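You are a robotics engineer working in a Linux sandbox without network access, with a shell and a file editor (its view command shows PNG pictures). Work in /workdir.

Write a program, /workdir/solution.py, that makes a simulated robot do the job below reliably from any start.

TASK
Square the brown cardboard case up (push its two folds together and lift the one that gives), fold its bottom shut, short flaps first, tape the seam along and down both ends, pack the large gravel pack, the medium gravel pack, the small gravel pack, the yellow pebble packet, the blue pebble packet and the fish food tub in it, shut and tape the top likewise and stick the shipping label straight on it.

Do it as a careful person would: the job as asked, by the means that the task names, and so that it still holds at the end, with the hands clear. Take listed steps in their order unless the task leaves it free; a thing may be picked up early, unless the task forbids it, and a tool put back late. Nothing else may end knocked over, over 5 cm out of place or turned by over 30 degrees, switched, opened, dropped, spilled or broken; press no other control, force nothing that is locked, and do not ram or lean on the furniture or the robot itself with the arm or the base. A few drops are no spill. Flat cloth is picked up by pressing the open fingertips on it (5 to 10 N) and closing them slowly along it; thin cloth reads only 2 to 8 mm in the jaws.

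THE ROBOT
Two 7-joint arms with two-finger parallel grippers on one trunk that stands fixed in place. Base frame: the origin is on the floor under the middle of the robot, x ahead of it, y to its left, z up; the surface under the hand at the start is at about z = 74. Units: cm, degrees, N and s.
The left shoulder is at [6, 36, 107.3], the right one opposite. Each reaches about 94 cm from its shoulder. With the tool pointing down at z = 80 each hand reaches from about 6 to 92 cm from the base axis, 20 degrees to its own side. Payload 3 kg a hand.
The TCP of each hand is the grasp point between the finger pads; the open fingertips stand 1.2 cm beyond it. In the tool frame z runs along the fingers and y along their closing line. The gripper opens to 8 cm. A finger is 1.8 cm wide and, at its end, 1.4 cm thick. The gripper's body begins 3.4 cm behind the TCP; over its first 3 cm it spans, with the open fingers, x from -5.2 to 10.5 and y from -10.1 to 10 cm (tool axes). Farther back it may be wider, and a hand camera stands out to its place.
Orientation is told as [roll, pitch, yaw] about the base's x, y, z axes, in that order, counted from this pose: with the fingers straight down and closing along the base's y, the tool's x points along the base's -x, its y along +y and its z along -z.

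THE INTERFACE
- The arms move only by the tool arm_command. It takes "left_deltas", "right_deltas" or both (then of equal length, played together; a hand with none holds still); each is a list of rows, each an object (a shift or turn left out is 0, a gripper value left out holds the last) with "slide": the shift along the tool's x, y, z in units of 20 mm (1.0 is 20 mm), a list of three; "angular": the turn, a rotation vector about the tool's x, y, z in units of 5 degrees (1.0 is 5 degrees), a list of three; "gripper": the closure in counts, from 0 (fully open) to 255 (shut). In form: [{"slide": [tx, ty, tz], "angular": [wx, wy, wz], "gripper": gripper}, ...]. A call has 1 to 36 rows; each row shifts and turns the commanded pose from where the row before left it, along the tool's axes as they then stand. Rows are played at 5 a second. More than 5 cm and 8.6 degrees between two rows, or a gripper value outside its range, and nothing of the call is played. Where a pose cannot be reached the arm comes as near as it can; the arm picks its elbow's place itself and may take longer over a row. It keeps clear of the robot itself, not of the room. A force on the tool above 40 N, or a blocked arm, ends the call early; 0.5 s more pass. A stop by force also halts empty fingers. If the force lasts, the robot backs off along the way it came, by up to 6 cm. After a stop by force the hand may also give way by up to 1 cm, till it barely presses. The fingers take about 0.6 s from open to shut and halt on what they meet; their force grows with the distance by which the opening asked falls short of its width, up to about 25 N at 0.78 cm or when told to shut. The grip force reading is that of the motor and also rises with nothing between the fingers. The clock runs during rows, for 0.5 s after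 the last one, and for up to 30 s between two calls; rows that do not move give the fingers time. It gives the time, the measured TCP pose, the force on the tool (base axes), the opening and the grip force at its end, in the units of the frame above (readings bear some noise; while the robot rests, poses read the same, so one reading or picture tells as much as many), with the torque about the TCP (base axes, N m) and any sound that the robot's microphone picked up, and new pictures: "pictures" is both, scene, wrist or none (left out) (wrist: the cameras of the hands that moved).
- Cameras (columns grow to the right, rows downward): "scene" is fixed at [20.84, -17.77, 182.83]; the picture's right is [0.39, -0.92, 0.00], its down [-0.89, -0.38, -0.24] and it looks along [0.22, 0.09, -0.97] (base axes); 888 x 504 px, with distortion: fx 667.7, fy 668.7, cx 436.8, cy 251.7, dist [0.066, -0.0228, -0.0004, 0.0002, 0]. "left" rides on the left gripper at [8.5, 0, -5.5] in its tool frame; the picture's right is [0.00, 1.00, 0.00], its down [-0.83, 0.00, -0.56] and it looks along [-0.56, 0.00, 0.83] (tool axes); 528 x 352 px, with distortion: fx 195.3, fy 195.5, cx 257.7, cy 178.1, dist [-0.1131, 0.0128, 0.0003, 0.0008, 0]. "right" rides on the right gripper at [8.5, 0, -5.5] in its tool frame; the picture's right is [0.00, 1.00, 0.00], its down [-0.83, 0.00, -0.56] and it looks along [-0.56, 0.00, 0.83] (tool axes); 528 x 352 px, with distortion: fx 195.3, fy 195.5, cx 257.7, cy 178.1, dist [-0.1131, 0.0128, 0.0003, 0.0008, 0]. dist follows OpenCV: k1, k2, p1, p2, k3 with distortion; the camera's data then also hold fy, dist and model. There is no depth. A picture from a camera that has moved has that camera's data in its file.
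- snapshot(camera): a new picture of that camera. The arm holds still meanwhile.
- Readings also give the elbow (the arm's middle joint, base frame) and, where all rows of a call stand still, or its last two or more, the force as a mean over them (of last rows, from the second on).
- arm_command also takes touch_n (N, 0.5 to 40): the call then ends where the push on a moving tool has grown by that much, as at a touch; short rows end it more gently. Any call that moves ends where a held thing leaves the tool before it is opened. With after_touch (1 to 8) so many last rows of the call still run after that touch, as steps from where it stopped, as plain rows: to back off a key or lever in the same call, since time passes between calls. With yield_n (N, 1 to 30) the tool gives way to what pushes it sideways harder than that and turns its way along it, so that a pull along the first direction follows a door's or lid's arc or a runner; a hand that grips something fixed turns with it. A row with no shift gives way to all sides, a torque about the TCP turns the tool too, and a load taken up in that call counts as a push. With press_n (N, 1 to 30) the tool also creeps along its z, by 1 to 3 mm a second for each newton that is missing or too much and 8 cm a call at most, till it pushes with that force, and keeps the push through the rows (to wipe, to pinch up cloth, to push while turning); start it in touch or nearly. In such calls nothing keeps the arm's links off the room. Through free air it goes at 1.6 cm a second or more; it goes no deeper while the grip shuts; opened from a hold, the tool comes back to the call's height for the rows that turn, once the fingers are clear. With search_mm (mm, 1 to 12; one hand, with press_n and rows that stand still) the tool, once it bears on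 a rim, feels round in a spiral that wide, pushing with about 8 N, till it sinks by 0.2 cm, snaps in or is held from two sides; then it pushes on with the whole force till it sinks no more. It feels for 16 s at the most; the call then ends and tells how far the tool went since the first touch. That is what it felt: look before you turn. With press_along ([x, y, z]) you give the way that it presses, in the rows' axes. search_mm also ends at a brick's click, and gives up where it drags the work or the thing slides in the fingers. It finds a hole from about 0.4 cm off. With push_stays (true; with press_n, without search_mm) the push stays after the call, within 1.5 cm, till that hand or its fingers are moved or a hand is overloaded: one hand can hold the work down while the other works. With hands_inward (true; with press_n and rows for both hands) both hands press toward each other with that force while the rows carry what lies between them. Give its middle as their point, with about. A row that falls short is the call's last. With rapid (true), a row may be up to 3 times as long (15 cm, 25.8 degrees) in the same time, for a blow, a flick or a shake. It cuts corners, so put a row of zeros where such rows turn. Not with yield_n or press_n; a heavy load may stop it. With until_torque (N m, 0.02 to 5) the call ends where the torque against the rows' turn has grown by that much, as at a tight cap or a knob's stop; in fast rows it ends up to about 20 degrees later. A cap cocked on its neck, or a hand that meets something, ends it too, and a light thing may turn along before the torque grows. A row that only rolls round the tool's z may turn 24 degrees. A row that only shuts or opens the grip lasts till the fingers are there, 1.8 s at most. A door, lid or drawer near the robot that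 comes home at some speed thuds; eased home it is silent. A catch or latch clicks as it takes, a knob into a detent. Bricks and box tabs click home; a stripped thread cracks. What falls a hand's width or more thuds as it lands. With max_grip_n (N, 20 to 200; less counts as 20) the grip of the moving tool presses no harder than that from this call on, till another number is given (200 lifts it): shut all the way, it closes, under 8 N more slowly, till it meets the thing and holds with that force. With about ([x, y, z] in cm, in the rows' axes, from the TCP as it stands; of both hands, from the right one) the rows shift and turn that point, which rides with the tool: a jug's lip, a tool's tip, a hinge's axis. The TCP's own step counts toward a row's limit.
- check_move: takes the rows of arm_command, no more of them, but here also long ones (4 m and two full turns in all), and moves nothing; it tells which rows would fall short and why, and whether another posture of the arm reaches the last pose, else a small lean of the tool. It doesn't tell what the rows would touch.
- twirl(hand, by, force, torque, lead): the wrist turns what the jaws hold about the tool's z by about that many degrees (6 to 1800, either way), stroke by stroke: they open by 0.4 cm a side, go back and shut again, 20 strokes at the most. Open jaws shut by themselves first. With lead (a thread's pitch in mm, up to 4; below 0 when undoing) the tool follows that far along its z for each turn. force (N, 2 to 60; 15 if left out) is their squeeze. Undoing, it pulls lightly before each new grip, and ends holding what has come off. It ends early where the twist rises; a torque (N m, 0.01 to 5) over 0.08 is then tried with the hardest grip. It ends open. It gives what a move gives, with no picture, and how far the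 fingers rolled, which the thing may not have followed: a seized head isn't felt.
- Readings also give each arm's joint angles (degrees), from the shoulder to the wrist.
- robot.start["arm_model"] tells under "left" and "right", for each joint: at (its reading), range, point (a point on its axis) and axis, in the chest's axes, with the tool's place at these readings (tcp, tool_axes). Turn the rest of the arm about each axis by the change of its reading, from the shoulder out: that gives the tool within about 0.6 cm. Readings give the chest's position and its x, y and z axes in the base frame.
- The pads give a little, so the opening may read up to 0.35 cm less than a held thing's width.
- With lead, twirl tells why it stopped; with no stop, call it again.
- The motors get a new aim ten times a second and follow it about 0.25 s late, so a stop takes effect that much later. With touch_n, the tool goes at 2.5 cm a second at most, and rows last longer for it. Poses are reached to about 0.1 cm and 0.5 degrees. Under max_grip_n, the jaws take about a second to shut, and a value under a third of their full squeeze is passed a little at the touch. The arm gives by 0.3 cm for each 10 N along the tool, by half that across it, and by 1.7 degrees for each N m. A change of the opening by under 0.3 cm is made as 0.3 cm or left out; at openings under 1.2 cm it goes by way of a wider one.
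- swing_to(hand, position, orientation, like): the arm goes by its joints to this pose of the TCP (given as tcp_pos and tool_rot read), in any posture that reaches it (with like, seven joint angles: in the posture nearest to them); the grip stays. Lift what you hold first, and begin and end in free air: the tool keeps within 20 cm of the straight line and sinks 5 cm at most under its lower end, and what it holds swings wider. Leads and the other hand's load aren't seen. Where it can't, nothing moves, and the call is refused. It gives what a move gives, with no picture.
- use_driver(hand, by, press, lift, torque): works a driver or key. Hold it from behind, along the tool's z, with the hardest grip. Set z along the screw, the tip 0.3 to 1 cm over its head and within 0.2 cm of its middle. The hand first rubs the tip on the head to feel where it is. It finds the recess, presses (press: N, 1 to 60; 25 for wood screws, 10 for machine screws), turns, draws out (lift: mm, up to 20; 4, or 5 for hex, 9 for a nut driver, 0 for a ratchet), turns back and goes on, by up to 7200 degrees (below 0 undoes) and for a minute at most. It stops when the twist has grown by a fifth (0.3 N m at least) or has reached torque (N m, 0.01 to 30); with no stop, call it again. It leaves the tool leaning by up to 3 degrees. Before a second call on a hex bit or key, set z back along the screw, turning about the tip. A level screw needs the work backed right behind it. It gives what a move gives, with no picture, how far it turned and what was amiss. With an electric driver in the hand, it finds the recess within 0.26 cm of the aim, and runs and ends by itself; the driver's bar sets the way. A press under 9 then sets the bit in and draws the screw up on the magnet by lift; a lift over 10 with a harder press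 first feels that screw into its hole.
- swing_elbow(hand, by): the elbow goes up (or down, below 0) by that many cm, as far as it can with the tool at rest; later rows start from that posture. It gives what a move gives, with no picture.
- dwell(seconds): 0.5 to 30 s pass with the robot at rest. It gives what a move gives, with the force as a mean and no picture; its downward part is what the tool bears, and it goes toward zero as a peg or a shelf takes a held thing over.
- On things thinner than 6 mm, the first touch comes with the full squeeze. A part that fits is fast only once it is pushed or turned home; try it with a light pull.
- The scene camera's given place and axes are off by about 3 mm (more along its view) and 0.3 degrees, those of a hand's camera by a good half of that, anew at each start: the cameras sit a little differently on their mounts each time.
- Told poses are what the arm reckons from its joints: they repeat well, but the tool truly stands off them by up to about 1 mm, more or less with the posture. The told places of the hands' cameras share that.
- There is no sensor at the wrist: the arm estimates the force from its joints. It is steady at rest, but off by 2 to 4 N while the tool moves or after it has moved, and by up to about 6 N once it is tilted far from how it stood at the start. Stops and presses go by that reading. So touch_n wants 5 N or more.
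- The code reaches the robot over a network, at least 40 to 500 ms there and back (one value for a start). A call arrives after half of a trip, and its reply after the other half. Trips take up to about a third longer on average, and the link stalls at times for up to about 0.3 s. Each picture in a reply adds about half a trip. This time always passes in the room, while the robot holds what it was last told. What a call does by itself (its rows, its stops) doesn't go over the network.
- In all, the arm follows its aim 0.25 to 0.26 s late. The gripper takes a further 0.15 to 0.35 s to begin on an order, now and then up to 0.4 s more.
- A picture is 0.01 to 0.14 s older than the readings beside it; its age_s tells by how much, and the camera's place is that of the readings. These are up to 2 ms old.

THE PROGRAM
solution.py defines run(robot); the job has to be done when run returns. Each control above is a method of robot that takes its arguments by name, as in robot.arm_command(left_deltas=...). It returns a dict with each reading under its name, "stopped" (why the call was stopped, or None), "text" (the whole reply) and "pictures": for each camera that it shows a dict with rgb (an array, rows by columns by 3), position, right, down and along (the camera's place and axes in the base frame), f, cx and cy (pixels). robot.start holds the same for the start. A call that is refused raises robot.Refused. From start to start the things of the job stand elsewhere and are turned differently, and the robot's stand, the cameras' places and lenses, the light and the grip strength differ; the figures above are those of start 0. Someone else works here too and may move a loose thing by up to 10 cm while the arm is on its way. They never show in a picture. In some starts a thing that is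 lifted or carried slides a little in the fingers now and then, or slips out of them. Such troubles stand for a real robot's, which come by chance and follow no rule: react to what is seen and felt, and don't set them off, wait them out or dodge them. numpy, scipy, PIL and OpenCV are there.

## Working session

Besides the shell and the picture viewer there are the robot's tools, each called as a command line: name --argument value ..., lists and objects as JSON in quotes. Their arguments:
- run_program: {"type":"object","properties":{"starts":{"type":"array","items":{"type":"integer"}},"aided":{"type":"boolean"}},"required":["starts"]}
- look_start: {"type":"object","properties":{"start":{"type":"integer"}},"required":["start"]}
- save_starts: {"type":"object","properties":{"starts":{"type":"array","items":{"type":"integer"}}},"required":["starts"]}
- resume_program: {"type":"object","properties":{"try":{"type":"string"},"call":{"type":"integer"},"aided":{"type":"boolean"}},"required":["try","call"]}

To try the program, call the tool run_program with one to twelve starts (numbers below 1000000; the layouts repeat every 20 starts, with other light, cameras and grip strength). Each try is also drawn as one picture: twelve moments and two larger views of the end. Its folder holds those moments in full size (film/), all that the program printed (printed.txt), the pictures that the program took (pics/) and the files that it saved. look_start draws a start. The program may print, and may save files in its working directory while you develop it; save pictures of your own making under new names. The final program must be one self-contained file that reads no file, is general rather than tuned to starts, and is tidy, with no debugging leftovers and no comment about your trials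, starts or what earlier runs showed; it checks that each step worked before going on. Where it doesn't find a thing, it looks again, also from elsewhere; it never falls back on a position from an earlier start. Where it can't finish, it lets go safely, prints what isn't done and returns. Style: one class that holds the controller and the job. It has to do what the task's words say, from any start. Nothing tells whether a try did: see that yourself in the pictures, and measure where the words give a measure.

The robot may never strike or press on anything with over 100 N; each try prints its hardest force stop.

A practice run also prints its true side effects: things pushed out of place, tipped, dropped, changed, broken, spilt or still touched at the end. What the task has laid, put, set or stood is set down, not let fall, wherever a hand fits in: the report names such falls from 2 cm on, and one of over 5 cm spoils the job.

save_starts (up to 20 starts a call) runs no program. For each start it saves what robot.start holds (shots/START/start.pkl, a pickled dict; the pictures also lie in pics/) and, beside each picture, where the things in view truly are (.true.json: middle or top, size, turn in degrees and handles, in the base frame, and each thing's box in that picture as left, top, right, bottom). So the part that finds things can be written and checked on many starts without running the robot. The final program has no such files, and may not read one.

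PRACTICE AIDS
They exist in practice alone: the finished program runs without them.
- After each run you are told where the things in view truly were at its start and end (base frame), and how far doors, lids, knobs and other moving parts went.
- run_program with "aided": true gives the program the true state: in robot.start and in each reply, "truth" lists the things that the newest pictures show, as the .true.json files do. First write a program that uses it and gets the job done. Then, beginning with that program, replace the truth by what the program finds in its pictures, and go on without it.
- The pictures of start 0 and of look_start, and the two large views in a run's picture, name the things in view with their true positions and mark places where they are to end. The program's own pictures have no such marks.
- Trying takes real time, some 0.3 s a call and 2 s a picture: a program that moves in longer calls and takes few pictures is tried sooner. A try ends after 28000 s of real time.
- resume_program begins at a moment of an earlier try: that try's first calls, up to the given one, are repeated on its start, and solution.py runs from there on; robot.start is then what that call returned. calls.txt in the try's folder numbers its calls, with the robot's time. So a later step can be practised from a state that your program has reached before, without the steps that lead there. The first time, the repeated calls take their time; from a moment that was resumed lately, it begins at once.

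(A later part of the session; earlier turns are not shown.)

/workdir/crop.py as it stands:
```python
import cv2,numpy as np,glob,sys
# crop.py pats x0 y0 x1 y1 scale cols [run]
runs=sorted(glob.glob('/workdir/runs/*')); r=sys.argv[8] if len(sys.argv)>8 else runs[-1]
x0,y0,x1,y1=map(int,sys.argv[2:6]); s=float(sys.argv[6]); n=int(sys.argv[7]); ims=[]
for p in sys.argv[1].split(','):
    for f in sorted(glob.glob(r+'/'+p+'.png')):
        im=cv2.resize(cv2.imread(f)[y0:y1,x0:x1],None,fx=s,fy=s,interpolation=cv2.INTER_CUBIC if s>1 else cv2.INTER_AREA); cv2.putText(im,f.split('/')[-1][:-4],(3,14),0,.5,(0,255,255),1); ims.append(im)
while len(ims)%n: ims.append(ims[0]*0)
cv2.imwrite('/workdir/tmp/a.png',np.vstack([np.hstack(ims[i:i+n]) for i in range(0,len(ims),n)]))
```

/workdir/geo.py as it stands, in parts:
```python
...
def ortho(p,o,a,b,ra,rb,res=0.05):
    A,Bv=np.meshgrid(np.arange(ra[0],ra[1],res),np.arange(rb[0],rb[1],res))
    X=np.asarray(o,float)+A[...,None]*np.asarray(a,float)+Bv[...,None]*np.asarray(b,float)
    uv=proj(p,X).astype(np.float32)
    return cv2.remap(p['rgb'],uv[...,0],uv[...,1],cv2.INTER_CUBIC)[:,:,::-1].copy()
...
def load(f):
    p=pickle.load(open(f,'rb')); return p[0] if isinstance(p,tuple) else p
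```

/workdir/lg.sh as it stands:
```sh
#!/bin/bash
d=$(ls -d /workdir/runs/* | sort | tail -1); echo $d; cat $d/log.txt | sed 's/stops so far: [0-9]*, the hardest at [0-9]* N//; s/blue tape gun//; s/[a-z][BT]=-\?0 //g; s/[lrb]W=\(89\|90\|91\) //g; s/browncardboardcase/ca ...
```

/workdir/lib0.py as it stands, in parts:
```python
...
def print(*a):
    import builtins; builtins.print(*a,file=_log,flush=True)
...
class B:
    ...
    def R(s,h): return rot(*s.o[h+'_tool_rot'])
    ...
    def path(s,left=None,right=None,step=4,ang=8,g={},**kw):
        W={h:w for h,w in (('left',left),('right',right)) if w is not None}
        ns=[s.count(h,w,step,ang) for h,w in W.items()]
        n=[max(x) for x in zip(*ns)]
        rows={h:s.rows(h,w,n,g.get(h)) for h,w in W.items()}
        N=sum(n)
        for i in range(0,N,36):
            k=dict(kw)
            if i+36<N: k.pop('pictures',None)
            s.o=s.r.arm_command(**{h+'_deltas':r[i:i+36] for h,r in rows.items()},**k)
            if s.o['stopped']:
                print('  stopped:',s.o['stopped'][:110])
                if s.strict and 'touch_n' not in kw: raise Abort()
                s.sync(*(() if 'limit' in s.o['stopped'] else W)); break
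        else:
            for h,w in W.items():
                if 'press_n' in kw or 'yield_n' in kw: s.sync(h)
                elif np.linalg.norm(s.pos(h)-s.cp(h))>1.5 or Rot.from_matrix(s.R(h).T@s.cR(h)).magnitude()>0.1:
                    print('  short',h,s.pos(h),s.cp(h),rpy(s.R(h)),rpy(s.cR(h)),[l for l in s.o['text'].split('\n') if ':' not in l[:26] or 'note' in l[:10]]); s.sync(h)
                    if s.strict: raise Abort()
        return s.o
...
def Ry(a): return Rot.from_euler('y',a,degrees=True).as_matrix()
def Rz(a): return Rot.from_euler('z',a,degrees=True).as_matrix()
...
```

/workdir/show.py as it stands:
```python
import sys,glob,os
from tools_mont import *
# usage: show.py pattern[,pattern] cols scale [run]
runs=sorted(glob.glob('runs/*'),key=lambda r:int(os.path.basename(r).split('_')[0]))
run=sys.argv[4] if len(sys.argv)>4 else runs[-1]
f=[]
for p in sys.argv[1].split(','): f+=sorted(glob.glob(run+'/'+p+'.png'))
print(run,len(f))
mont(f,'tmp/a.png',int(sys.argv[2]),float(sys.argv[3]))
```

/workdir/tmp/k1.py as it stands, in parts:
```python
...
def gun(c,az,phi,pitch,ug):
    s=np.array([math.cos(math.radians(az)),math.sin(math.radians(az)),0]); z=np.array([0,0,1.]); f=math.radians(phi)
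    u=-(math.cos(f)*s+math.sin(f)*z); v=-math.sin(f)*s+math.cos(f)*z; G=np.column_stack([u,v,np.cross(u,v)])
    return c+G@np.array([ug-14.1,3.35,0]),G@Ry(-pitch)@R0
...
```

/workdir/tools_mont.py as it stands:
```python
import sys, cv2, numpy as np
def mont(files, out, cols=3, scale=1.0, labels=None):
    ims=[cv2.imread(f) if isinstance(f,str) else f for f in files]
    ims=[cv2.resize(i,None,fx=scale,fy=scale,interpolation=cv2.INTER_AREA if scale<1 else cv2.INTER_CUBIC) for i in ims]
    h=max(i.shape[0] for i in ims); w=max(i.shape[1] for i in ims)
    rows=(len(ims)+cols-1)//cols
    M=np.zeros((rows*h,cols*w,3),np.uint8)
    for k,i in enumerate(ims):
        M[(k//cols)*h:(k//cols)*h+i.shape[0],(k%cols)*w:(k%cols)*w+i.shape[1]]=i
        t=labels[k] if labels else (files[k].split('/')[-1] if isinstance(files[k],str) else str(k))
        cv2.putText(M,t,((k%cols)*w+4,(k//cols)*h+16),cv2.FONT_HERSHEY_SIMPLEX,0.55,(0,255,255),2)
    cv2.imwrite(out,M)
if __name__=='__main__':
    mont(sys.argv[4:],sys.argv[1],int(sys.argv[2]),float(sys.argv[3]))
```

```bash
cd /workdir; ./lg.sh 80 200; python3 show.py 'd0,d1,abort' 1 0.95
```

```text
/workdir/runs/044_start0
near t=252.3 l p[43.4, -21.84, 94.62] r[0.5, -55.2, -30.4] F[-2.2, 1.2, 1.7] w0.00 | r p[50.09, -44.23, 121.99] r[62.6, 50.0, 56.2] F[-2.1, -0.8, -3.1] w2.20
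hold t=255.0 l p[43.43, -21.93, 93.52] r[0.3, -55.8, -30.3] F[-1.7, 0.7, 21.2] w0.00 | r p[50.08, -44.22, 122.0] r[62.6, 50.0, 56.2] F[-2.1, -0.7, -3.0] w2.20
[16.3, 34.6, 46.9, 113.7, -118.8, 41.8, 118.8] [25.99, 23.92, 130.1]
back [-16.    88.15 100.  ] F [-1.9, -1.2, -2.8] 0.4 w 2.2 L 23.8 q4 67 [50.1, -30.1, 91.5]
[16.0, 41.8, 10.1, 67.4, 23.4, 135.0, 41.2] [31.7, -27.09, 125.4]
turn [-14.3   88.15 100.  ] F [-2.1, -0.5, -4.1] 0.26 w 2.2 L 23.7 q4 70 [50.1, -30.1, 91.5]
[14.9, 40.2, 9.7, 69.9, 22.0, 134.8, 39.1] [31.41, -27.78, 126.19]
wall [-13.3   88.15 100.  ] F [-1.6, 0.9, -4.1] 0.82 w 2.2 L 23.3 q4 71 [50.1, -30.1, 91.5] heard: rip
wall [-13.1   88.15 100.  ] F [-1.8, 2.0, -4.2] 0.77 w 2.2 L 23.7 q4 71 [50.1, -30.1, 91.5]
wall [-12.9   88.15 100.  ] F [-1.6, 3.3, -3.5] 0.93 w 2.2 L 23.7 q4 72 [50.1, -30.1, 91.5]
wall [-12.7   88.15 100.  ] F [-2.0, 3.3, -4.3] 1.1 w 2.2 L 23.8 q4 72 [50.1, -30.1, 91.5] heard: rip
wall [-12.5   88.15 100.  ] F [-1.8, 3.7, -3.7] 1.18 w 2.24 L 23.8 q4 72 [50.1, -30.1, 91.5]
wall [-12.3   88.15 100.  ] F [-2.1, 3.8, -3.8] 0.96 w 2.24 L 23.8 q4 73 [50.1, -30.1, 91.5]
wall [-12.    88.15 100.  ] F [-2.9, 3.9, -3.7] 1.2 w 2.28 L 23.8 q4 73 [50.1, -30.1, 91.5]
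wall [-12.    89.65 100.  ] F [-2.3, 2.5, -4.4] 0.86 w 2.28 L 23.7 q4 72 [50.1, -30.1, 91.5] heard: rip
wall [-12.    91.15 100.  ] F [-2.2, 2.7, -5.6] 1.14 w 2.28 L 23.7 q4 70 [50.1, -30.1, 91.5] heard: rip
turn [-14.3   91.15 100.  ] F [-1.4, -2.4, -4.1] 0.39 w 2.2 L 23.6 q4 67 [50.1, -30.1, 91.5]
turn [-14.3   88.15 110.  ] F [-1.9, -2.6, -2.6] 0.64 w 2.2 L 23.0 q4 62 [50.1, -30.1, 91.5] heard: snap
[19.3, 46.1, 8.7, 62.1, 21.8, 137.5, 49.9] [32.4, -25.4, 123.29]
wall [-13.3   88.15 110.  ] F [-1.8, 2.6, -3.6] 0.9 w 2.2 L 23.0 q4 64 [50.1, -30.1, 91.5]
wall [-13.1   88.15 110.  ] F [-1.8, 3.5, -3.2] 1.06 w 2.2 L 23.7 q4 64 [50.1, -30.1, 91.5]
wall [-12.9   88.15 110.  ] F [-1.9, 3.8, -3.0] 1.17 w 2.2 L 23.8 q4 64 [50.1, -30.1, 91.5] heard: rip
wall [-12.7   88.15 110.  ] F [-2.1, 4.0, -2.9] 1.09 w 2.2 L 24.0 q4 65 [50.1, -30.1, 91.5]
wall [-12.5   88.15 110.  ] F [-2.1, 4.2, -2.9] 1.17 w 2.24 L 24.1 q4 65 [50.1, -30.1, 91.5]
wall [-12.3   88.15 110.  ] F [-1.9, 4.3, -3.3] 1.24 w 2.24 L 23.9 q4 65 [50.1, -30.1, 91.5]
wall [-12.    88.15 110.  ] F [-0.9, 4.2, -3.7] 1.22 w 2.32 L 23.9 q4 66 [50.1, -30.1, 91.5]
wall [-12.    89.65 110.  ] F [-1.4, 2.4, -5.6] 1.2 w 2.32 L 23.7 q4 65 [50.1, -30.1, 91.5]
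wall [-12.    91.15 110.  ] F [-1.3, 3.0, -4.7] 1.08 w 2.32 L 24.1 q4 63 [50.1, -30.1, 91.5] heard: rip
turn [-14.3   91.15 110.  ] F [-2.1, -2.2, -4.2] 0.67 w 2.2 L 24.5 q4 58 [50.1, -30.1, 91.5]
turn [-14.3   88.15 120.  ] F [-3.0, -0.9, -3.4] 0.47 w 2.2 L 23.7 q4 51 [50.1, -30.1, 91.5]
[23.2, 54.6, 7.8, 50.7, 23.1, 142.2, 61.9] [33.59, -22.98, 119.01]
wall [-13.3   88.15 120.  ] F [-3.4, 3.4, -3.1] 0.91 w 2.2 L 23.8 q4 54 [50.1, -30.1, 91.5] heard: snap, rip
wall [-13.1   88.15 120.  ] F [-3.2, 4.1, -3.1] 1.2 w 2.2 L 23.7 q4 55 [50.1, -30.1, 91.5]
wall [-12.9   88.15 120.  ] F [-3.4, 4.6, -3.2] 1.13 w 2.2 L 23.7 q4 55 [50.1, -30.1, 91.5]
wall [-12.7   88.15 120.  ] F [-3.5, 4.4, -3.4] 1.24 w 2.24 L 23.7 q4 56 [50.1, -30.1, 91.5]
wall [-12.5   88.15 120.  ] F [-3.4, 4.3, -3.5] 1.12 w 2.28 L 23.8 q4 56 [50.1, -30.1, 91.5]
wall [-12.3   88.15 120.  ] F [-3.4, 4.3, -2.9] 1.17 w 2.28 L 23.8 q4 57 [50.1, -30.1, 91.5]
wall [-12.    88.15 120.  ] F [-3.6, 4.3, -3.8] 0.98 w 2.32 L 23.7 q4 58 [50.1, -30.1, 91.5]
wall [-12.    89.65 120.  ] F [-3.4, 3.0, -5.8] 1.26 w 2.32 L 23.7 q4 56 [50.1, -30.1, 91.5] heard: rip
wall [-12.    91.15 120.  ] F [-2.9, 3.7, -5.3] 1.1 w 2.36 L 22.9 q4 55 [50.1, -30.1, 91.5]
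turn [-14.3   91.15 120.  ] F [-3.1, -2.5, -4.6] 0.55 w 2.2 L 23.8 q4 48 [50.1, -30.1, 91.5]
   d0 bB=90 fB=90 fT=1 lB=90 rB=90 ('case', [42.0, -30.0, 87.0], -90.0, 90) ('inside', [50.1, -30.1, 91.5], -90.0, None) ('bluetapegun', [50.5, -4.7, 100.6], -88.0, 89)
off [ 22.   100.15  60.  ] F [-2.3, 0.0, -3.1] 0.23 w 2.2 L 22.9 q4 49 [50.1, -30.1, 91.5] heard: snap
   d1 bB=90 fB=90 lB=90 ('case', [42.0, -30.0, 87.0], -90.0, 90) ('inside', [50.1, -30.1, 91.5], -90.0, None) ('bluetapegun', [50.4, -54.5, 114.7], 88.0, 89)
runs/044_start0 2
```

```bash
cd /workdir; python3 crop.py d1 700 60 1050 300 2.2 1
```

```text
(no output)
```

View /workdir/tmp/a.png

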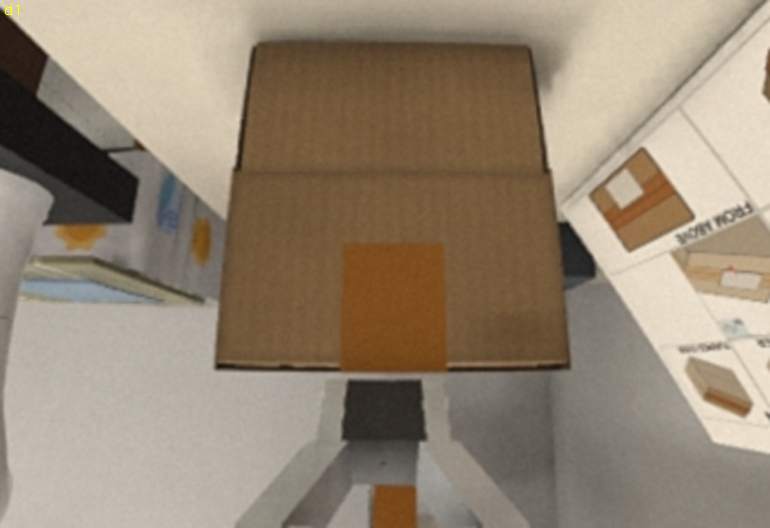

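```bash
cd /workdir
cat e7.py; cat e9.py; cat runs/016*/log.txt | cut -c1-170 | sed 's/[a-z][BT]=-\?0 //g' | tail -22; cat runs/023*/log.txt | cut -c1-170| sed 's/[a-z][BT]=-\?0 //g' | tail -30
```

```text
def square(b,X,yl,yr,yend):
    b.path(left=[(V(X,yl+1.2,95),rot(0,0,-90))],right=[(V(X,yr-2,95),rot(0,0,90))])
    b.path(left=[(V(X,yl+1.2,75.35),None)],right=[(V(X,yr-2,75.35),None)],step=1.5)
    b.snap('scene')
    b.go('right',V(X,yr+3,75.35),touch_n=8,step=0.3); tr(b)
    b.path(left=[(b.cp('left')+V(0,-0.7,0),None)],right=[(b.cp('right')+V(0,0.4,0),None)],step=0.3); tr(b)
    cl=V(0,-0.9,-0.8); cr=V(0,0.9,-0.6)
    p=b.cp('right')+cr; q=b.cp('left')+cl; D0=q[1]-p[1]
    def poses(t,f,sh,ll):
        D=math.sqrt(24**2+16**2+2*24*16*cosd(t)); al=math.degrees(math.asin(16*sind(t)/D))
        be=al*(1-f); d=D+D0-40+1.0*min(1,max(0,(t-10)/30))
        L=q+V(0,-24+24*cosd(al-be)+sh*(yend-q[1]),24*sind(al-be)); R=L+V(0,-d*cosd(be),d*sind(be)-0.55)
        lr=ll*0.5
        return (L-Rx(-ll)@cl,Rx(-ll)@rot(0,0,-90)),(R-Rx(lr)@cr,Rx(lr)@rot(0,0,90))
    def up(t):
        f=min(1,max(0,(t-20)/50)); return poses(t,f,f,min(35,max(0,(t-45)*0.6)))
    def down(t):
        f=min(1,max(0,(t-65)/45)); return poses(t,f,1,min(35,max(0,(t-45)*0.6)))
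    def sweep(fn,ts):
        P=[fn(t) for t in ts]
        b.path(left=[a for a,_ in P],right=[a for _,a in P],step=0.7); return tr(b,ts[-1])
    sweep(up,[4,6,9,12,16,20,25,30])
    for ts in ([35,40,45,50],[55,60,65,70],[75,80,85,90],[95,100,105,110],[115,120],[125]): sweep(up,ts)
    for ts in ([120,115,110],[105,100],[95,90],[85,80],[75,70],[65,60],[55,50]): sweep(down,ts)
    b.path(left=[(b.cp('left')+V(0,2,1),None),(b.cp('left')+V(0,4,22),rot(0,0,-90))],right=[(b.cp('right')+V(0,-2,1),None),(b.cp('right')+V(0,-2,10),rot(0,0,90))],step=2)
def run(robot):
    b=B(robot)
    square(b,49,-8,-48,-20)
    T=truth(b,'s1',full=True)
    c=V(*T['bW']['centre']); th=math.degrees(math.asin((c[2]-74.15)/16)); print('theta',th,c)
    p=c+V(0,-4.5,1.6)
    b.go('right',p+V(0,0,3),rot(0,0,90),g=90); b.go('right',p,step=1); tr(b,'over')
    p=p+V(0,0,-0.45)
    def arc(t): return p+V(0,-16*(cosd(t)-cosd(th)),16*(sind(t)-sind(th))-0.25*min(1,max(0,(t-th)/15)))
    for t in (th,65,70,75,80,90,100,110,120,130,140,150):
        if t<th: continue
        b.go('right',arc(t),step=0.7); tr(b,t)
    truth(b,'s2')
    for t in (140,130,120,110,100,90):
        b.go('right',arc(t)+V(0,0,0.6),step=0.7); tr(b,t)
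    b.go('right',b.cp('right')+V(0,0,5),step=1)
    truth(b,'s3',full=True)
def ramp(t,a,b): return min(1,max(0,(t-a)/(b-a)))
def overfold(b,X,y0,th,tmax):
    rho=15; dep=8*sind(rho)-0.25; ll=58; hl=5.0
    def rh(t,dy=0,dz=0):
        R=Rx(rho)@rot(); d=dep*math.tan(math.radians(rho)) if t<90-rho else dep*cosd(t)/sind(t)
        return V(X,y0-24-16*cosd(t)+d-0.15+dy,74.3+16*sind(t)-dep+dz)-R@V(0,-4,1.2),R
    def lh(t,dy=0):
        R=Rx(-ll)@rot(0,0,-90); c=V(X,y0-(hl-0.3)*cosd(t)/sind(t)+0.15/sind(t)+dy,74+hl)
        return c-R@V(-0.3,0,1.2),R
    pl,Rl=lh(th,3); pr,Rr=rh(th,-1.5,1.5)
    b.path(left=[(pl+V(0,0,12),Rl),(pl,Rl)],right=[(pr+V(0,0,8),Rr),(pr,Rr)],step=3)
    b.snap('scene')
    b.path(left=[lh(th)],right=[rh(th)],step=0.7); tr(b,'on')
    for t in (70,80,90,100,110):
        b.path(left=[lh(t-5),lh(t)],right=[rh(t-5),rh(t,0,-0.1)],step=0.7); tr(b,t)
    b.path(left=[lh(115,0.5),lh(120,3),(lh(120,6)[0]+V(0,0,2),None)],right=[rh(115,0,-.1),rh(120,0,-.1),rh(120,0,-.1)],step=0.7); tr(b,120)
    b.path(left=[(b.cp('left')+V(0,6,6),None),(V(X-5,y0+30,100),rot(0,0,-90))])
    for t in (130,140,tmax): b.path(right=[rh(t-5),rh(t)],step=0.7); tr(b,t)
    truth(b,'s1')
    for t in (140,130,120,110,100): b.path(right=[rh(t+5,0,.3),rh(t,0,.3)],step=0.7); tr(b,t)
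    b.go('right',b.cp('right')+V(0,-1.5,1.5),step=0.5); tr(b)
    b.go('right',b.cp('right')+V(0,-3,6),step=1); tr(b)
def run(robot):
    b=B(robot)
    overfold(b,49.1,-20.6,59,150)
    truth(b,'s2',full=True)
120 l [ 49.  -14.8  97.3] F[-1.  0. -0.] | r [ 49.  -29.7  89. ] F[ 0. -2.  1.] bW=125 lW=55 ([49.1, -31.1, 74.1], -91.0, 0)
130 l [ 49.  -14.8  97.3] F[-1. -1.  1.] | r [ 49.  -27.5  87.5] F[ 0. -2.  3.] bW=134 lW=46 ([49.2, -27.1, 74.1], -93.0, 0)
140 l [ 49.  -14.8  97.3] F[-2.  0.  1.] | r [ 49.  -25.5  85.4] F[ 0. -1.  0.] bW=143 lW=37 ([49.4, -23.7, 74.1], -95.0, 0)
  short right [ 48.99 -24.69  84.24] [ 49.1  -23.71  83.05] [-0.1 -0.3 90.1] [ 0.  0. 90.] ['right hand out of reach, approached as far as the arm can: row 3 (row 3: the 
150 l [ 49.  -14.8  97.3] F[-2. -0.  1.] | r [ 49.  -24.7  84.2] F[ 0. -0.  1.] bW=148 lW=32 ([49.6, -22.3, 74.1], -97.0, 0)
   s2 bW=148 lW=32 ('inside', [45.1, -21.7, 82.3], -97.0, None)
140 l [ 49.  -14.8  97.3] F[-1.  0.  2.] | r [ 49.1 -25.2  85.9] F[-0. -0. -1.] bW=148 lW=32 
130 l [ 49.  -14.8  97.3] F[-2. -0.  1.] | r [ 49.1 -27.2  87.9] F[ 1.  1. -1.] bW=148 lW=32 
120 l [ 49.  -14.8  97.3] F[-2. -1.  1.] | r [ 49.2 -29.5  89.6] F[1. 1. 0.] bW=148 lW=32 
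110 l [ 49.  -14.8  97.3] F[-2.  0.  2.] | r [ 49.1 -32.   90.8] F[1. 1. 0.] bW=148 lW=32 
100 l [ 49.  -14.8  97.3] F[-2. -1.  0.] | r [ 49.2 -34.8  91.4] F[ 1. -0. -0.] bW=148 lW=32 
90 l [ 49.  -14.8  97.3] F[-2. -1.  1.] | r [ 49.2 -37.5  91.7] F[ 1. -0. -0.] bW=148 lW=32 
   s3 bW=148 lW=32 rW=32 ('browncardboardcase', [49.6, -22.3, 74.1], -97.0, 0) ('inside', [45.1, -21.7, 82.3], -97.0, None)
      bB [39.0, -34.8, 82.8] [-0.12, -0.99, 0.0] [43.0, -35.2, 82.8]
      bT [57.0, -36.8, 82.8] [0.12, 0.99, 0.0] [53.0, -36.4, 82.8]
      bW [48.0, -35.8, 82.8] [-0.99, 0.12, 0.0] [46.6, -47.7, 82.7]
      fB [40.6, -21.2, 74.2] [0.12, 0.99, 0.0] [44.6, -21.7, 74.1]
      lB [41.5, -16.0, 78.6] [-0.1, -0.85, 0.52] [45.6, -16.5, 78.6]
      lT [58.8, -18.0, 78.6] [0.1, 0.85, -0.52] [54.8, -17.6, 78.6]
      lW [50.2, -17.0, 78.6] [-0.99, 0.12, 0.0] [49.4, -23.9, 82.7]
      rT [56.0, -42.0, 78.4] [-0.1, -0.85, 0.52] [52.0, -41.6, 78.4]
      rW [47.4, -41.0, 78.4] [-0.99, 0.12, 0.0] [48.2, -34.2, 74.3]
   s1 bW=92 rW=88 ('browncardboardcase', [49.1, -33.6, 74.1], -90.0, 0) ('inside', [44.6, -33.6, 82.3], -90.0, None) ('bluetapegun', [49.0, -67.0, 7
      bB [40.1, -34.0, 90.5] [0.0, -1.0, 0.0] [44.1, -34.0, 90.5]
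      bT [58.1, -34.0, 90.5] [0.0, 1.0, 0.0] [54.1, -34.0, 90.5]
      bW [49.1, -34.0, 90.5] [-1.0, 0.0, 0.0] [49.1, -46.0, 90.3]
      rB [40.4, -46.0, 82.3] [0.0, 0.03, -1.0] [44.5, -45.9, 82.3]
      rT [57.8, -45.9, 82.3] [0.0, -0.03, 1.0] [53.8, -45.9, 82.3]
      rW [49.1, -45.9, 82.3] [-1.0, 0.0, 0.0] [49.1, -45.6, 74.3]
at l [ 49.  -18.8  84.4] F[-3.  2.  2.] | r [ 49.1 -49.1  84.5] F[1. 0. 3.] bW=92 lW=88 rW=88 ([49.1, -33.6, 74.1], -90.0, 0)
  stopped: stopped in row 10 (right hand): the force on the tool changed by as much as was asked; the commanded pose now 
touch l [ 49.  -20.3  84.4] F[-4.  0.  3.] | r [ 49.2 -47.9  84.5] F[ 2. -1.  2.] bW=91 lW=89 rW=89 ([49.2, -33.8, 74.1], -89.0, 0)
gap 0.17029176787884204
squeeze l [ 49.1 -20.2  84.5] F[-2. 10.  3.] | r [ 49.1 -47.8  84.5] F[  2. -10.   2.] bW=91 lW=89 rW=89 ([49.1, -33.8, 74.1], -89.0, 0)
lift l [ 52.  -16.3  93. ] F[-3.  6.  2.] | r [ 51.9 -43.8  93. ] F[ 2. -7.  2.] bW=87 lW=93 rW=93 ([49.2, -30.8, 74.4], -91.0, 0)
turn l [ 54.3 -16.6  90.8] F[-4.  1.  3.] | r [ 54.2 -43.5  90.8] F[ 0. -1.  3.] bW=90 lT=5 lW=90 rT=4 rW=90 ([47.3, -30.3, 74.1], -88.0, 0)
low l [ 54.4 -16.4  88.1] F[-3.  6. 10.] | r [ 54.3 -43.6  88.2] F[-1. -3. 17.] bW=89 lT=5 lW=91 rT=2 rW=91 ([47.3, -30.3, 74.1], -88.0, 0)
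down l [ 54.5 -16.4  87.8] F[-2.  7. 25.] | r [ 54.2 -43.6  86.8] F[ 1. -5.  3.] bW=89 lT=4 lW=91 rT=2 rW=91 ([47.2, -30.2, 74.1], -89.0, 0)
free l [ 54.2 -15.7  87. ] F[-3.  0.  3.] | r [ 54.2 -44.3  87. ] F[0. 2. 2.] bW=89 lT=1 lW=91 rT=2 rW=91 ([47.2, -30.2, 74.1], -89.0, 0)
away l [ 54.2 -10.4 101.1] F[-4. -0.  4.] | r [ 54.1 -49.6 101. ] F[-0.  0.  2.] bW=89 lT=1 lW=91 rT=2 rW=91 ([47.2, -30.2, 74.1], -89.0, 0)
   s2 bW=89 lT=1 lW=91 rT=2 rW=91 ('browncardboardcase', [47.2, -30.2, 74.1], -89.0, 0)
      bT [56.2, -29.8, 90.5] [-0.02, 1.0, 0.0] [52.2, -29.9, 90.5]
      bW [47.2, -30.0, 90.5] [-1.0, -0.02, 0.0] [47.5, -42.0, 90.3]
      lB [38.2, -18.2, 82.3] [0.0, 0.01, 1.0] [42.3, -18.1, 82.3]
      lT [55.6, -17.9, 82.3] [0.0, -0.01, -1.0] [51.6, -17.9, 82.3]
      lW [46.9, -18.0, 82.3] [-1.0, -0.02, 0.0] [46.9, -18.1, 90.3]
      rB [38.8, -42.5, 82.3] [0.0, -0.01, -1.0] [42.8, -42.4, 82.3]
      rT [56.2, -42.0, 82.3] [0.0, 0.01, 1.0] [52.1, -42.2, 82.3]
      rW [47.5, -42.3, 82.3] [-1.0, -0.02, 0.0] [47.5, -42.2, 74.3]
```

```bash
cd /workdir; python3 - <<'E'
import json,glob,numpy as np
for s in range(20):
    T={}
    for f in glob.glob(f'shots/{s}/pics/*.true.json'):
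        d=json.load(open(f)); d=d if isinstance(d,list) else d.get('things',d)
        for t in d: T[t['name']]=t
    g=lambda n:(T[n].get('centre') or T[n].get('top'),T[n].get('yaw')) if n in T else None
    c=g('brown cardboard case'); 
    print(s,'case',c,'tray',g('order tray'),'gun',g('blue tape gun'),'label',g('shipping label'))
E
```

```text
0 case None tray ([46.0, 6.5, 74.6], -90.0) gun None label ([66.5, -55.0, 81.5], -90.0)
1 case ([44.6, -13.7, 74.1], -95.0) tray ([41.7, 22.9, 74.6], 6.0) gun None label ([63.6, -49.3, 81.5], -88.0)
2 case ([45.2, -9.9, 74.1], -75.0) tray ([49.5, 27.4, 74.6], 91.0) gun None label ([71.5, -45.0, 81.5], -90.0)
3 case ([45.9, -18.8, 74.1], -81.0) tray ([43.2, 12.6, 74.6], -178.0) gun None label ([66.9, -50.0, 81.5], -90.0)
4 case ([51.3, -9.9, 74.1], -77.0) tray ([50.3, 17.6, 74.6], -93.0) gun None label ([72.0, -44.7, 81.5], -89.0)
5 case ([53.4, -15.6, 74.1], -78.0) tray ([53.6, 12.9, 74.6], -89.0) gun None label ([76.5, -50.0, 81.5], -90.0)
6 case ([64.0, -10.0, 74.1], -90.0) tray ([58.2, 22.8, 74.6], 4.0) gun None label ([81.5, -45.0, 81.5], -90.0)
7 case ([42.6, -11.3, 74.1], -90.0) tray ([44.7, 17.2, 74.6], -88.0) gun None label ([69.5, -44.8, 81.5], -90.0)
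8 case ([64.0, -10.0, 74.1], -90.0) tray ([59.8, 28.0, 74.6], -94.0) gun None label ([81.5, -45.0, 81.5], -90.0)
9 case ([62.6, -9.2, 74.1], -89.0) tray ([61.0, 16.5, 74.6], -90.0) gun None label ([81.5, -45.0, 81.5], -90.0)
10 case ([49.0, -10.0, 74.1], -90.0) tray ([46.0, 16.5, 74.6], -90.0) gun None label ([66.5, -45.0, 81.5], -90.0)
11 case ([49.0, -10.0, 74.1], -90.0) tray ([43.4, 25.2, 74.6], -90.0) gun None label ([66.5, -45.0, 81.5], -90.0)
12 case ([41.2, -6.6, 74.1], -101.0) tray None gun None label ([63.4, -44.9, 81.5], -89.0)
13 case ([54.9, -7.4, 74.1], -92.0) tray ([49.3, 18.9, 74.6], -94.0) gun None label ([74.5, -44.9, 81.5], -89.0)
14 case ([42.0, -8.1, 74.1], -83.0) tray None gun None label ([64.8, -44.0, 81.5], -91.0)
15 case ([38.9, -24.4, 74.1], -92.0) tray None gun None label ([61.5, -55.0, 81.5], -90.0)
16 case ([49.0, -11.5, 74.1], -78.0) tray ([50.9, 18.6, 74.6], -89.0) gun None label ([71.5, -45.0, 81.5], -90.0)
17 case ([44.0, -10.0, 74.1], -90.0) tray ([41.0, 16.5, 74.6], -90.0) gun None label ([61.5, -45.0, 81.5], -90.0)
18 case ([44.0, -10.0, 74.1], -90.0) tray ([41.0, 16.5, 74.6], -90.0) gun None label ([61.5, -45.0, 81.5], -90.0)
19 case ([44.0, -10.0, 74.1], -90.0) tray None gun None label ([61.5, -45.0, 81.5], -90.0)
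```

```bash
cd /workdir; cat geo.py; python3 - <<'E'
import cv2,numpy as np
ims=[cv2.imread(f'shots/{s}/pics/000_scene.png') for s in (8,2,15,6)]
ims=[cv2.resize(i,None,fx=.85,fy=.85,interpolation=cv2.INTER_AREA) for i in ims]
cv2.imwrite('tmp/a.png',np.vstack([np.hstack(ims[:2]),np.hstack(ims[2:])]))
E
```

```text
import numpy as np, cv2, pickle
def K(p): return np.array([[p['f'],0,p['cx']],[0,p['fy'],p['cy']],[0,0,1.]])
def C(p): return np.column_stack([p['right'],p['down'],p['along']])
def proj(p,X):
    X=np.asarray(X,float); Y=(X.reshape(-1,3)-p['position'])@C(p)
    x=Y[:,0]/Y[:,2]; y=Y[:,1]/Y[:,2]; r2=x*x+y*y; k1,k2,p1,p2,k3=p['dist']
    d=1+k1*r2+k2*r2*r2+k3*r2**3
    u=x*d+2*p1*x*y+p2*(r2+2*x*x); v=y*d+p1*(r2+2*y*y)+2*p2*x*y
    o=np.column_stack([p['f']*u+p['cx'],p['fy']*v+p['cy']]); o[(Y[:,2]<0.1)|(r2>6)]=-1e4
    return o.reshape(X.shape[:-1]+(2,))
def ortho(p,o,a,b,ra,rb,res=0.05):
    A,Bv=np.meshgrid(np.arange(ra[0],ra[1],res),np.arange(rb[0],rb[1],res))
    X=np.asarray(o,float)+A[...,None]*np.asarray(a,float)+Bv[...,None]*np.asarray(b,float)
    uv=proj(p,X).astype(np.float32)
    return cv2.remap(p['rgb'],uv[...,0],uv[...,1],cv2.INTER_CUBIC)[:,:,::-1].copy()
def grid(im,ra,rb,res,step=1):
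    for a in np.arange(np.ceil(ra[0]),ra[1],step):
        x=int((a-ra[0])/res); cv2.line(im,(x,0),(x,8),(0,255,0),1)
        for b in np.arange(np.ceil(rb[0]),rb[1],step): cv2.circle(im,(x,int((b-rb[0])/res)),1,(0,255,0),-1)
        if a%2==0: cv2.putText(im,'%d'%a,(x-6,20),0,0.4,(0,255,255),1)
    for b in np.arange(np.ceil(rb[0]),rb[1],step):
        if b%2==0: cv2.putText(im,'%d'%b,(0,int((b-rb[0])/res)+4),0,0.4,(0,255,255),1)
    return im
def load(f):
    p=pickle.load(open(f,'rb')); return p[0] if isinstance(p,tuple) else p
```

View /workdir/tmp/a.png

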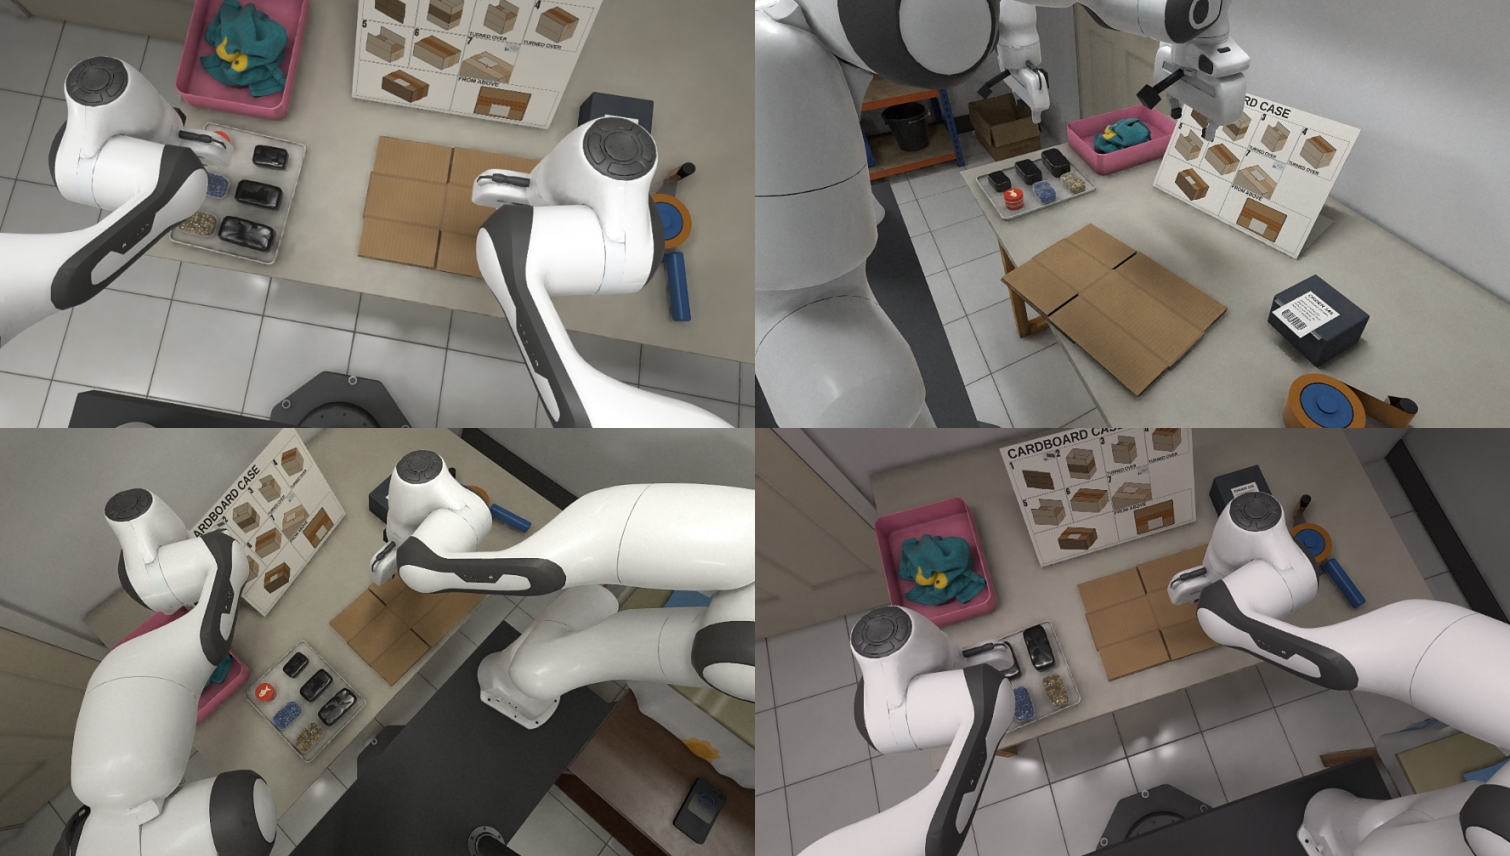

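```bash
cd /workdir; python3 - <<'E'
import cv2,numpy as np,pickle
from geo import *
ims=[]
for s in (8,6,2,15,0,12):
    d=pickle.load(open(f'shots/{s}/start.pkl','rb')); p=d['pictures']['scene']
    res=0.25
    im=ortho(p,(0,0,74),(0,-1,0),(-1,0,0),(-45,85),(-100,-15),res)
    for x in range(20,100,10):
        r=int((100-x)/res); cv2.line(im,(0,r),(520,r),(0,255,0),1) if 0 else [cv2.circle(im,(int((45-y)/res),r),1,(0,255,0),-1) for y in range(-80,45,5)]; cv2.putText(im,str(x),(0,r+4),0,.4,(0,255,255),1)
    for y in range(-80,45,20): cv2.putText(im,str(y),(int((45-y)/res)-10,335),0,.4,(0,255,255),1)
    cv2.putText(im,'s%d'%s,(30,15),0,.6,(0,0,255),2)
    ims.append(im)
cv2.imwrite('tmp/a.png',np.vstack([np.hstack(ims[:3]),np.hstack(ims[3:])]))
E
```

```text
(no output)
```

View /workdir/tmp/a.png

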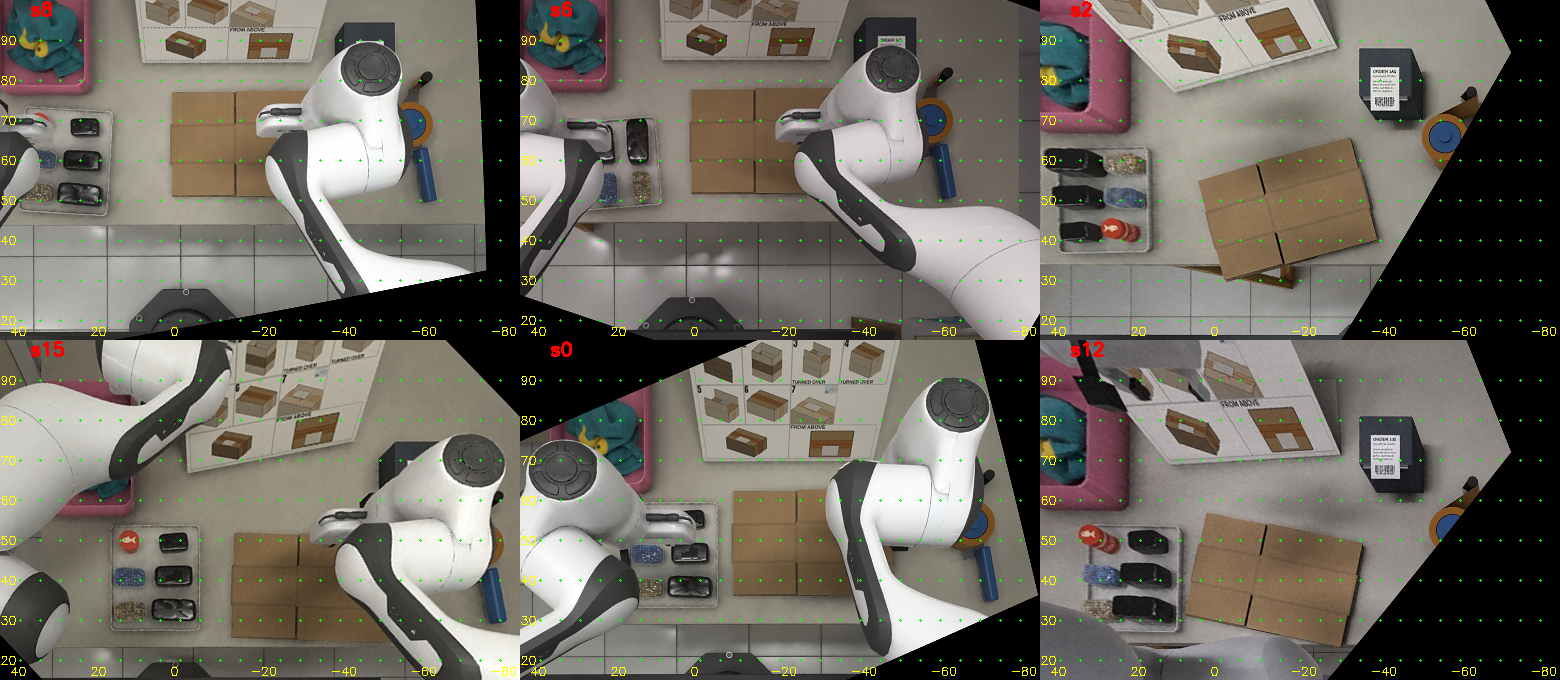

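```bash
cd /workdir; cat > tmp/k5.py <<'E'
import sys; sys.path.insert(0,'/workdir'); sys.path.insert(0,'/workdir/tmp')
from k1 import *
S=np.array([6,-36,107.3])
def d(p,R):
    F=p-20.7*R[:,2]; v=S-F; a=v@R[:,2]; r=np.linalg.norm(v-a*R[:,2]); return math.hypot(r-8.8,a)
for cx in (48,52.8):
 for cy in (-26,-29,-32,-35):
  for az in (-95,-90,-85,-80):
    s=np.array([math.cos(math.radians(az)),math.sin(math.radians(az)),0]); out=[]
    for top in (92.15,84.15):
        C=np.array([cx,cy,top]); Z=np.array([0,0,1.])
        out+=[d(*gun(C-14.5*s+0*Z,az,f,21,-4.8)) for f in (100,110,118)]+[d(*gun(C+13.5*s+h*Z,az,f,21,-4.8)) for f,h in ((28,1),(28,-5),(90,7))]
    print(cx,cy,az,np.round(out,1).tolist())
E
python3 tmp/k5.py
```

```text
[[-164.  -99. -164.    6. -164.  -33. -209.]
 [ 164.   99.  164.  174.  164.  179.  119.]]
48 -26 -95 [67.1, 69.2, 70.8, 63.3, 62.7, 62.9, 66.0, 68.2, 70.1, 62.6, 62.7, 60.1]
48 -26 -90 [66.7, 68.5, 70.0, 65.4, 64.9, 63.9, 65.4, 67.5, 69.2, 64.8, 64.9, 61.0]
48 -26 -85 [66.1, 67.7, 69.0, 67.4, 66.8, 64.5, 64.7, 66.6, 68.1, 66.8, 66.9, 61.7]
48 -26 -80 [65.3, 66.7, 67.9, 69.1, 68.7, 64.8, 63.9, 65.6, 67.0, 68.6, 68.8, 62.2]
48 -29 -95 [66.2, 68.1, 69.6, 64.5, 63.9, 63.2, 65.0, 67.1, 68.8, 63.8, 64.0, 60.3]
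48 -29 -90 [65.6, 67.3, 68.7, 66.5, 65.9, 63.8, 64.3, 66.2, 67.8, 65.9, 66.0, 61.0]
48 -29 -85 [64.9, 66.4, 67.6, 68.2, 67.8, 64.2, 63.5, 65.2, 66.7, 67.7, 67.9, 61.6]
48 -29 -80 [64.1, 65.3, 66.4, 69.8, 69.4, 64.4, 62.6, 64.1, 65.4, 69.4, 69.6, 61.9]
48 -32 -95 [65.4, 67.1, 68.5, 65.8, 65.2, 63.4, 64.1, 66.0, 67.6, 65.1, 65.3, 60.5]
48 -32 -90 [64.7, 66.2, 67.5, 67.5, 67.1, 63.8, 63.3, 65.1, 66.5, 67.0, 67.2, 61.1]
48 -32 -85 [63.9, 65.2, 66.3, 69.1, 68.8, 64.0, 62.4, 64.0, 65.3, 68.7, 68.9, 61.5]
48 -32 -80 [63.0, 64.0, 65.0, 70.6, 70.3, 64.1, 61.4, 62.7, 63.9, 70.2, 70.5, 61.7]
48 -35 -95 [64.7, 66.2, 67.5, 67.1, 66.6, 63.5, 63.3, 65.1, 66.6, 66.5, 66.7, 60.9]
48 -35 -90 [63.9, 65.2, 66.3, 68.7, 68.3, 63.8, 62.4, 64.0, 65.3, 68.3, 68.5, 61.3]
48 -35 -85 [63.0, 64.1, 65.1, 70.1, 69.8, 63.9, 61.5, 62.8, 64.0, 69.8, 70.1, 61.5]
48 -35 -80 [62.0, 62.8, 63.6, 71.5, 71.2, 63.9, 60.3, 61.4, 62.4, 71.2, 71.5, 61.6]
52.8 -26 -95 [71.6, 73.6, 75.2, 67.7, 67.0, 67.3, 70.4, 72.6, 74.4, 67.0, 67.1, 64.6]
52.8 -26 -90 [71.0, 72.8, 74.2, 69.9, 69.4, 68.3, 69.8, 71.8, 73.4, 69.3, 69.4, 65.6]
52.8 -26 -85 [70.4, 71.9, 73.2, 71.9, 71.4, 68.9, 69.1, 70.8, 72.3, 71.4, 71.5, 66.3]
52.8 -26 -80 [69.6, 70.9, 72.0, 73.7, 73.3, 69.2, 68.2, 69.7, 71.0, 73.3, 73.4, 66.8]
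52.8 -29 -95 [70.7, 72.5, 74.0, 68.8, 68.3, 67.5, 69.5, 71.5, 73.2, 68.2, 68.3, 64.8]
52.8 -29 -90 [70.1, 71.7, 73.0, 70.9, 70.4, 68.3, 68.8, 70.6, 72.1, 70.3, 70.4, 65.6]
52.8 -29 -85 [69.3, 70.7, 71.8, 72.8, 72.3, 68.7, 68.0, 69.5, 70.9, 72.3, 72.4, 66.2]
52.8 -29 -80 [68.4, 69.5, 70.5, 74.4, 74.0, 68.9, 67.0, 68.3, 69.5, 74.0, 74.2, 66.5]
52.8 -32 -95 [69.9, 71.6, 73.0, 70.1, 69.5, 67.8, 68.7, 70.5, 72.1, 69.5, 69.6, 65.1]
52.8 -32 -90 [69.2, 70.6, 71.8, 72.0, 71.5, 68.2, 67.9, 69.5, 70.9, 71.4, 71.6, 65.7]
52.8 -32 -85 [68.3, 69.5, 70.6, 73.7, 73.3, 68.5, 66.9, 68.3, 69.6, 73.2, 73.4, 66.1]
52.8 -32 -80 [67.3, 68.3, 69.1, 75.2, 74.9, 68.6, 65.8, 67.0, 68.0, 74.8, 75.1, 66.3]
52.8 -35 -95 [69.2, 70.8, 72.0, 71.3, 70.8, 68.0, 67.9, 69.6, 71.1, 70.8, 70.9, 65.4]
52.8 -35 -90 [68.4, 69.7, 70.8, 73.1, 72.7, 68.3, 67.0, 68.5, 69.8, 72.6, 72.8, 65.9]
52.8 -35 -85 [67.5, 68.5, 69.4, 74.6, 74.3, 68.4, 66.0, 67.2, 68.3, 74.3, 74.5, 66.1]
52.8 -35 -80 [66.4, 67.1, 67.9, 76.0, 75.7, 68.4, 64.8, 65.8, 66.7, 75.7, 76.0, 66.3]
```

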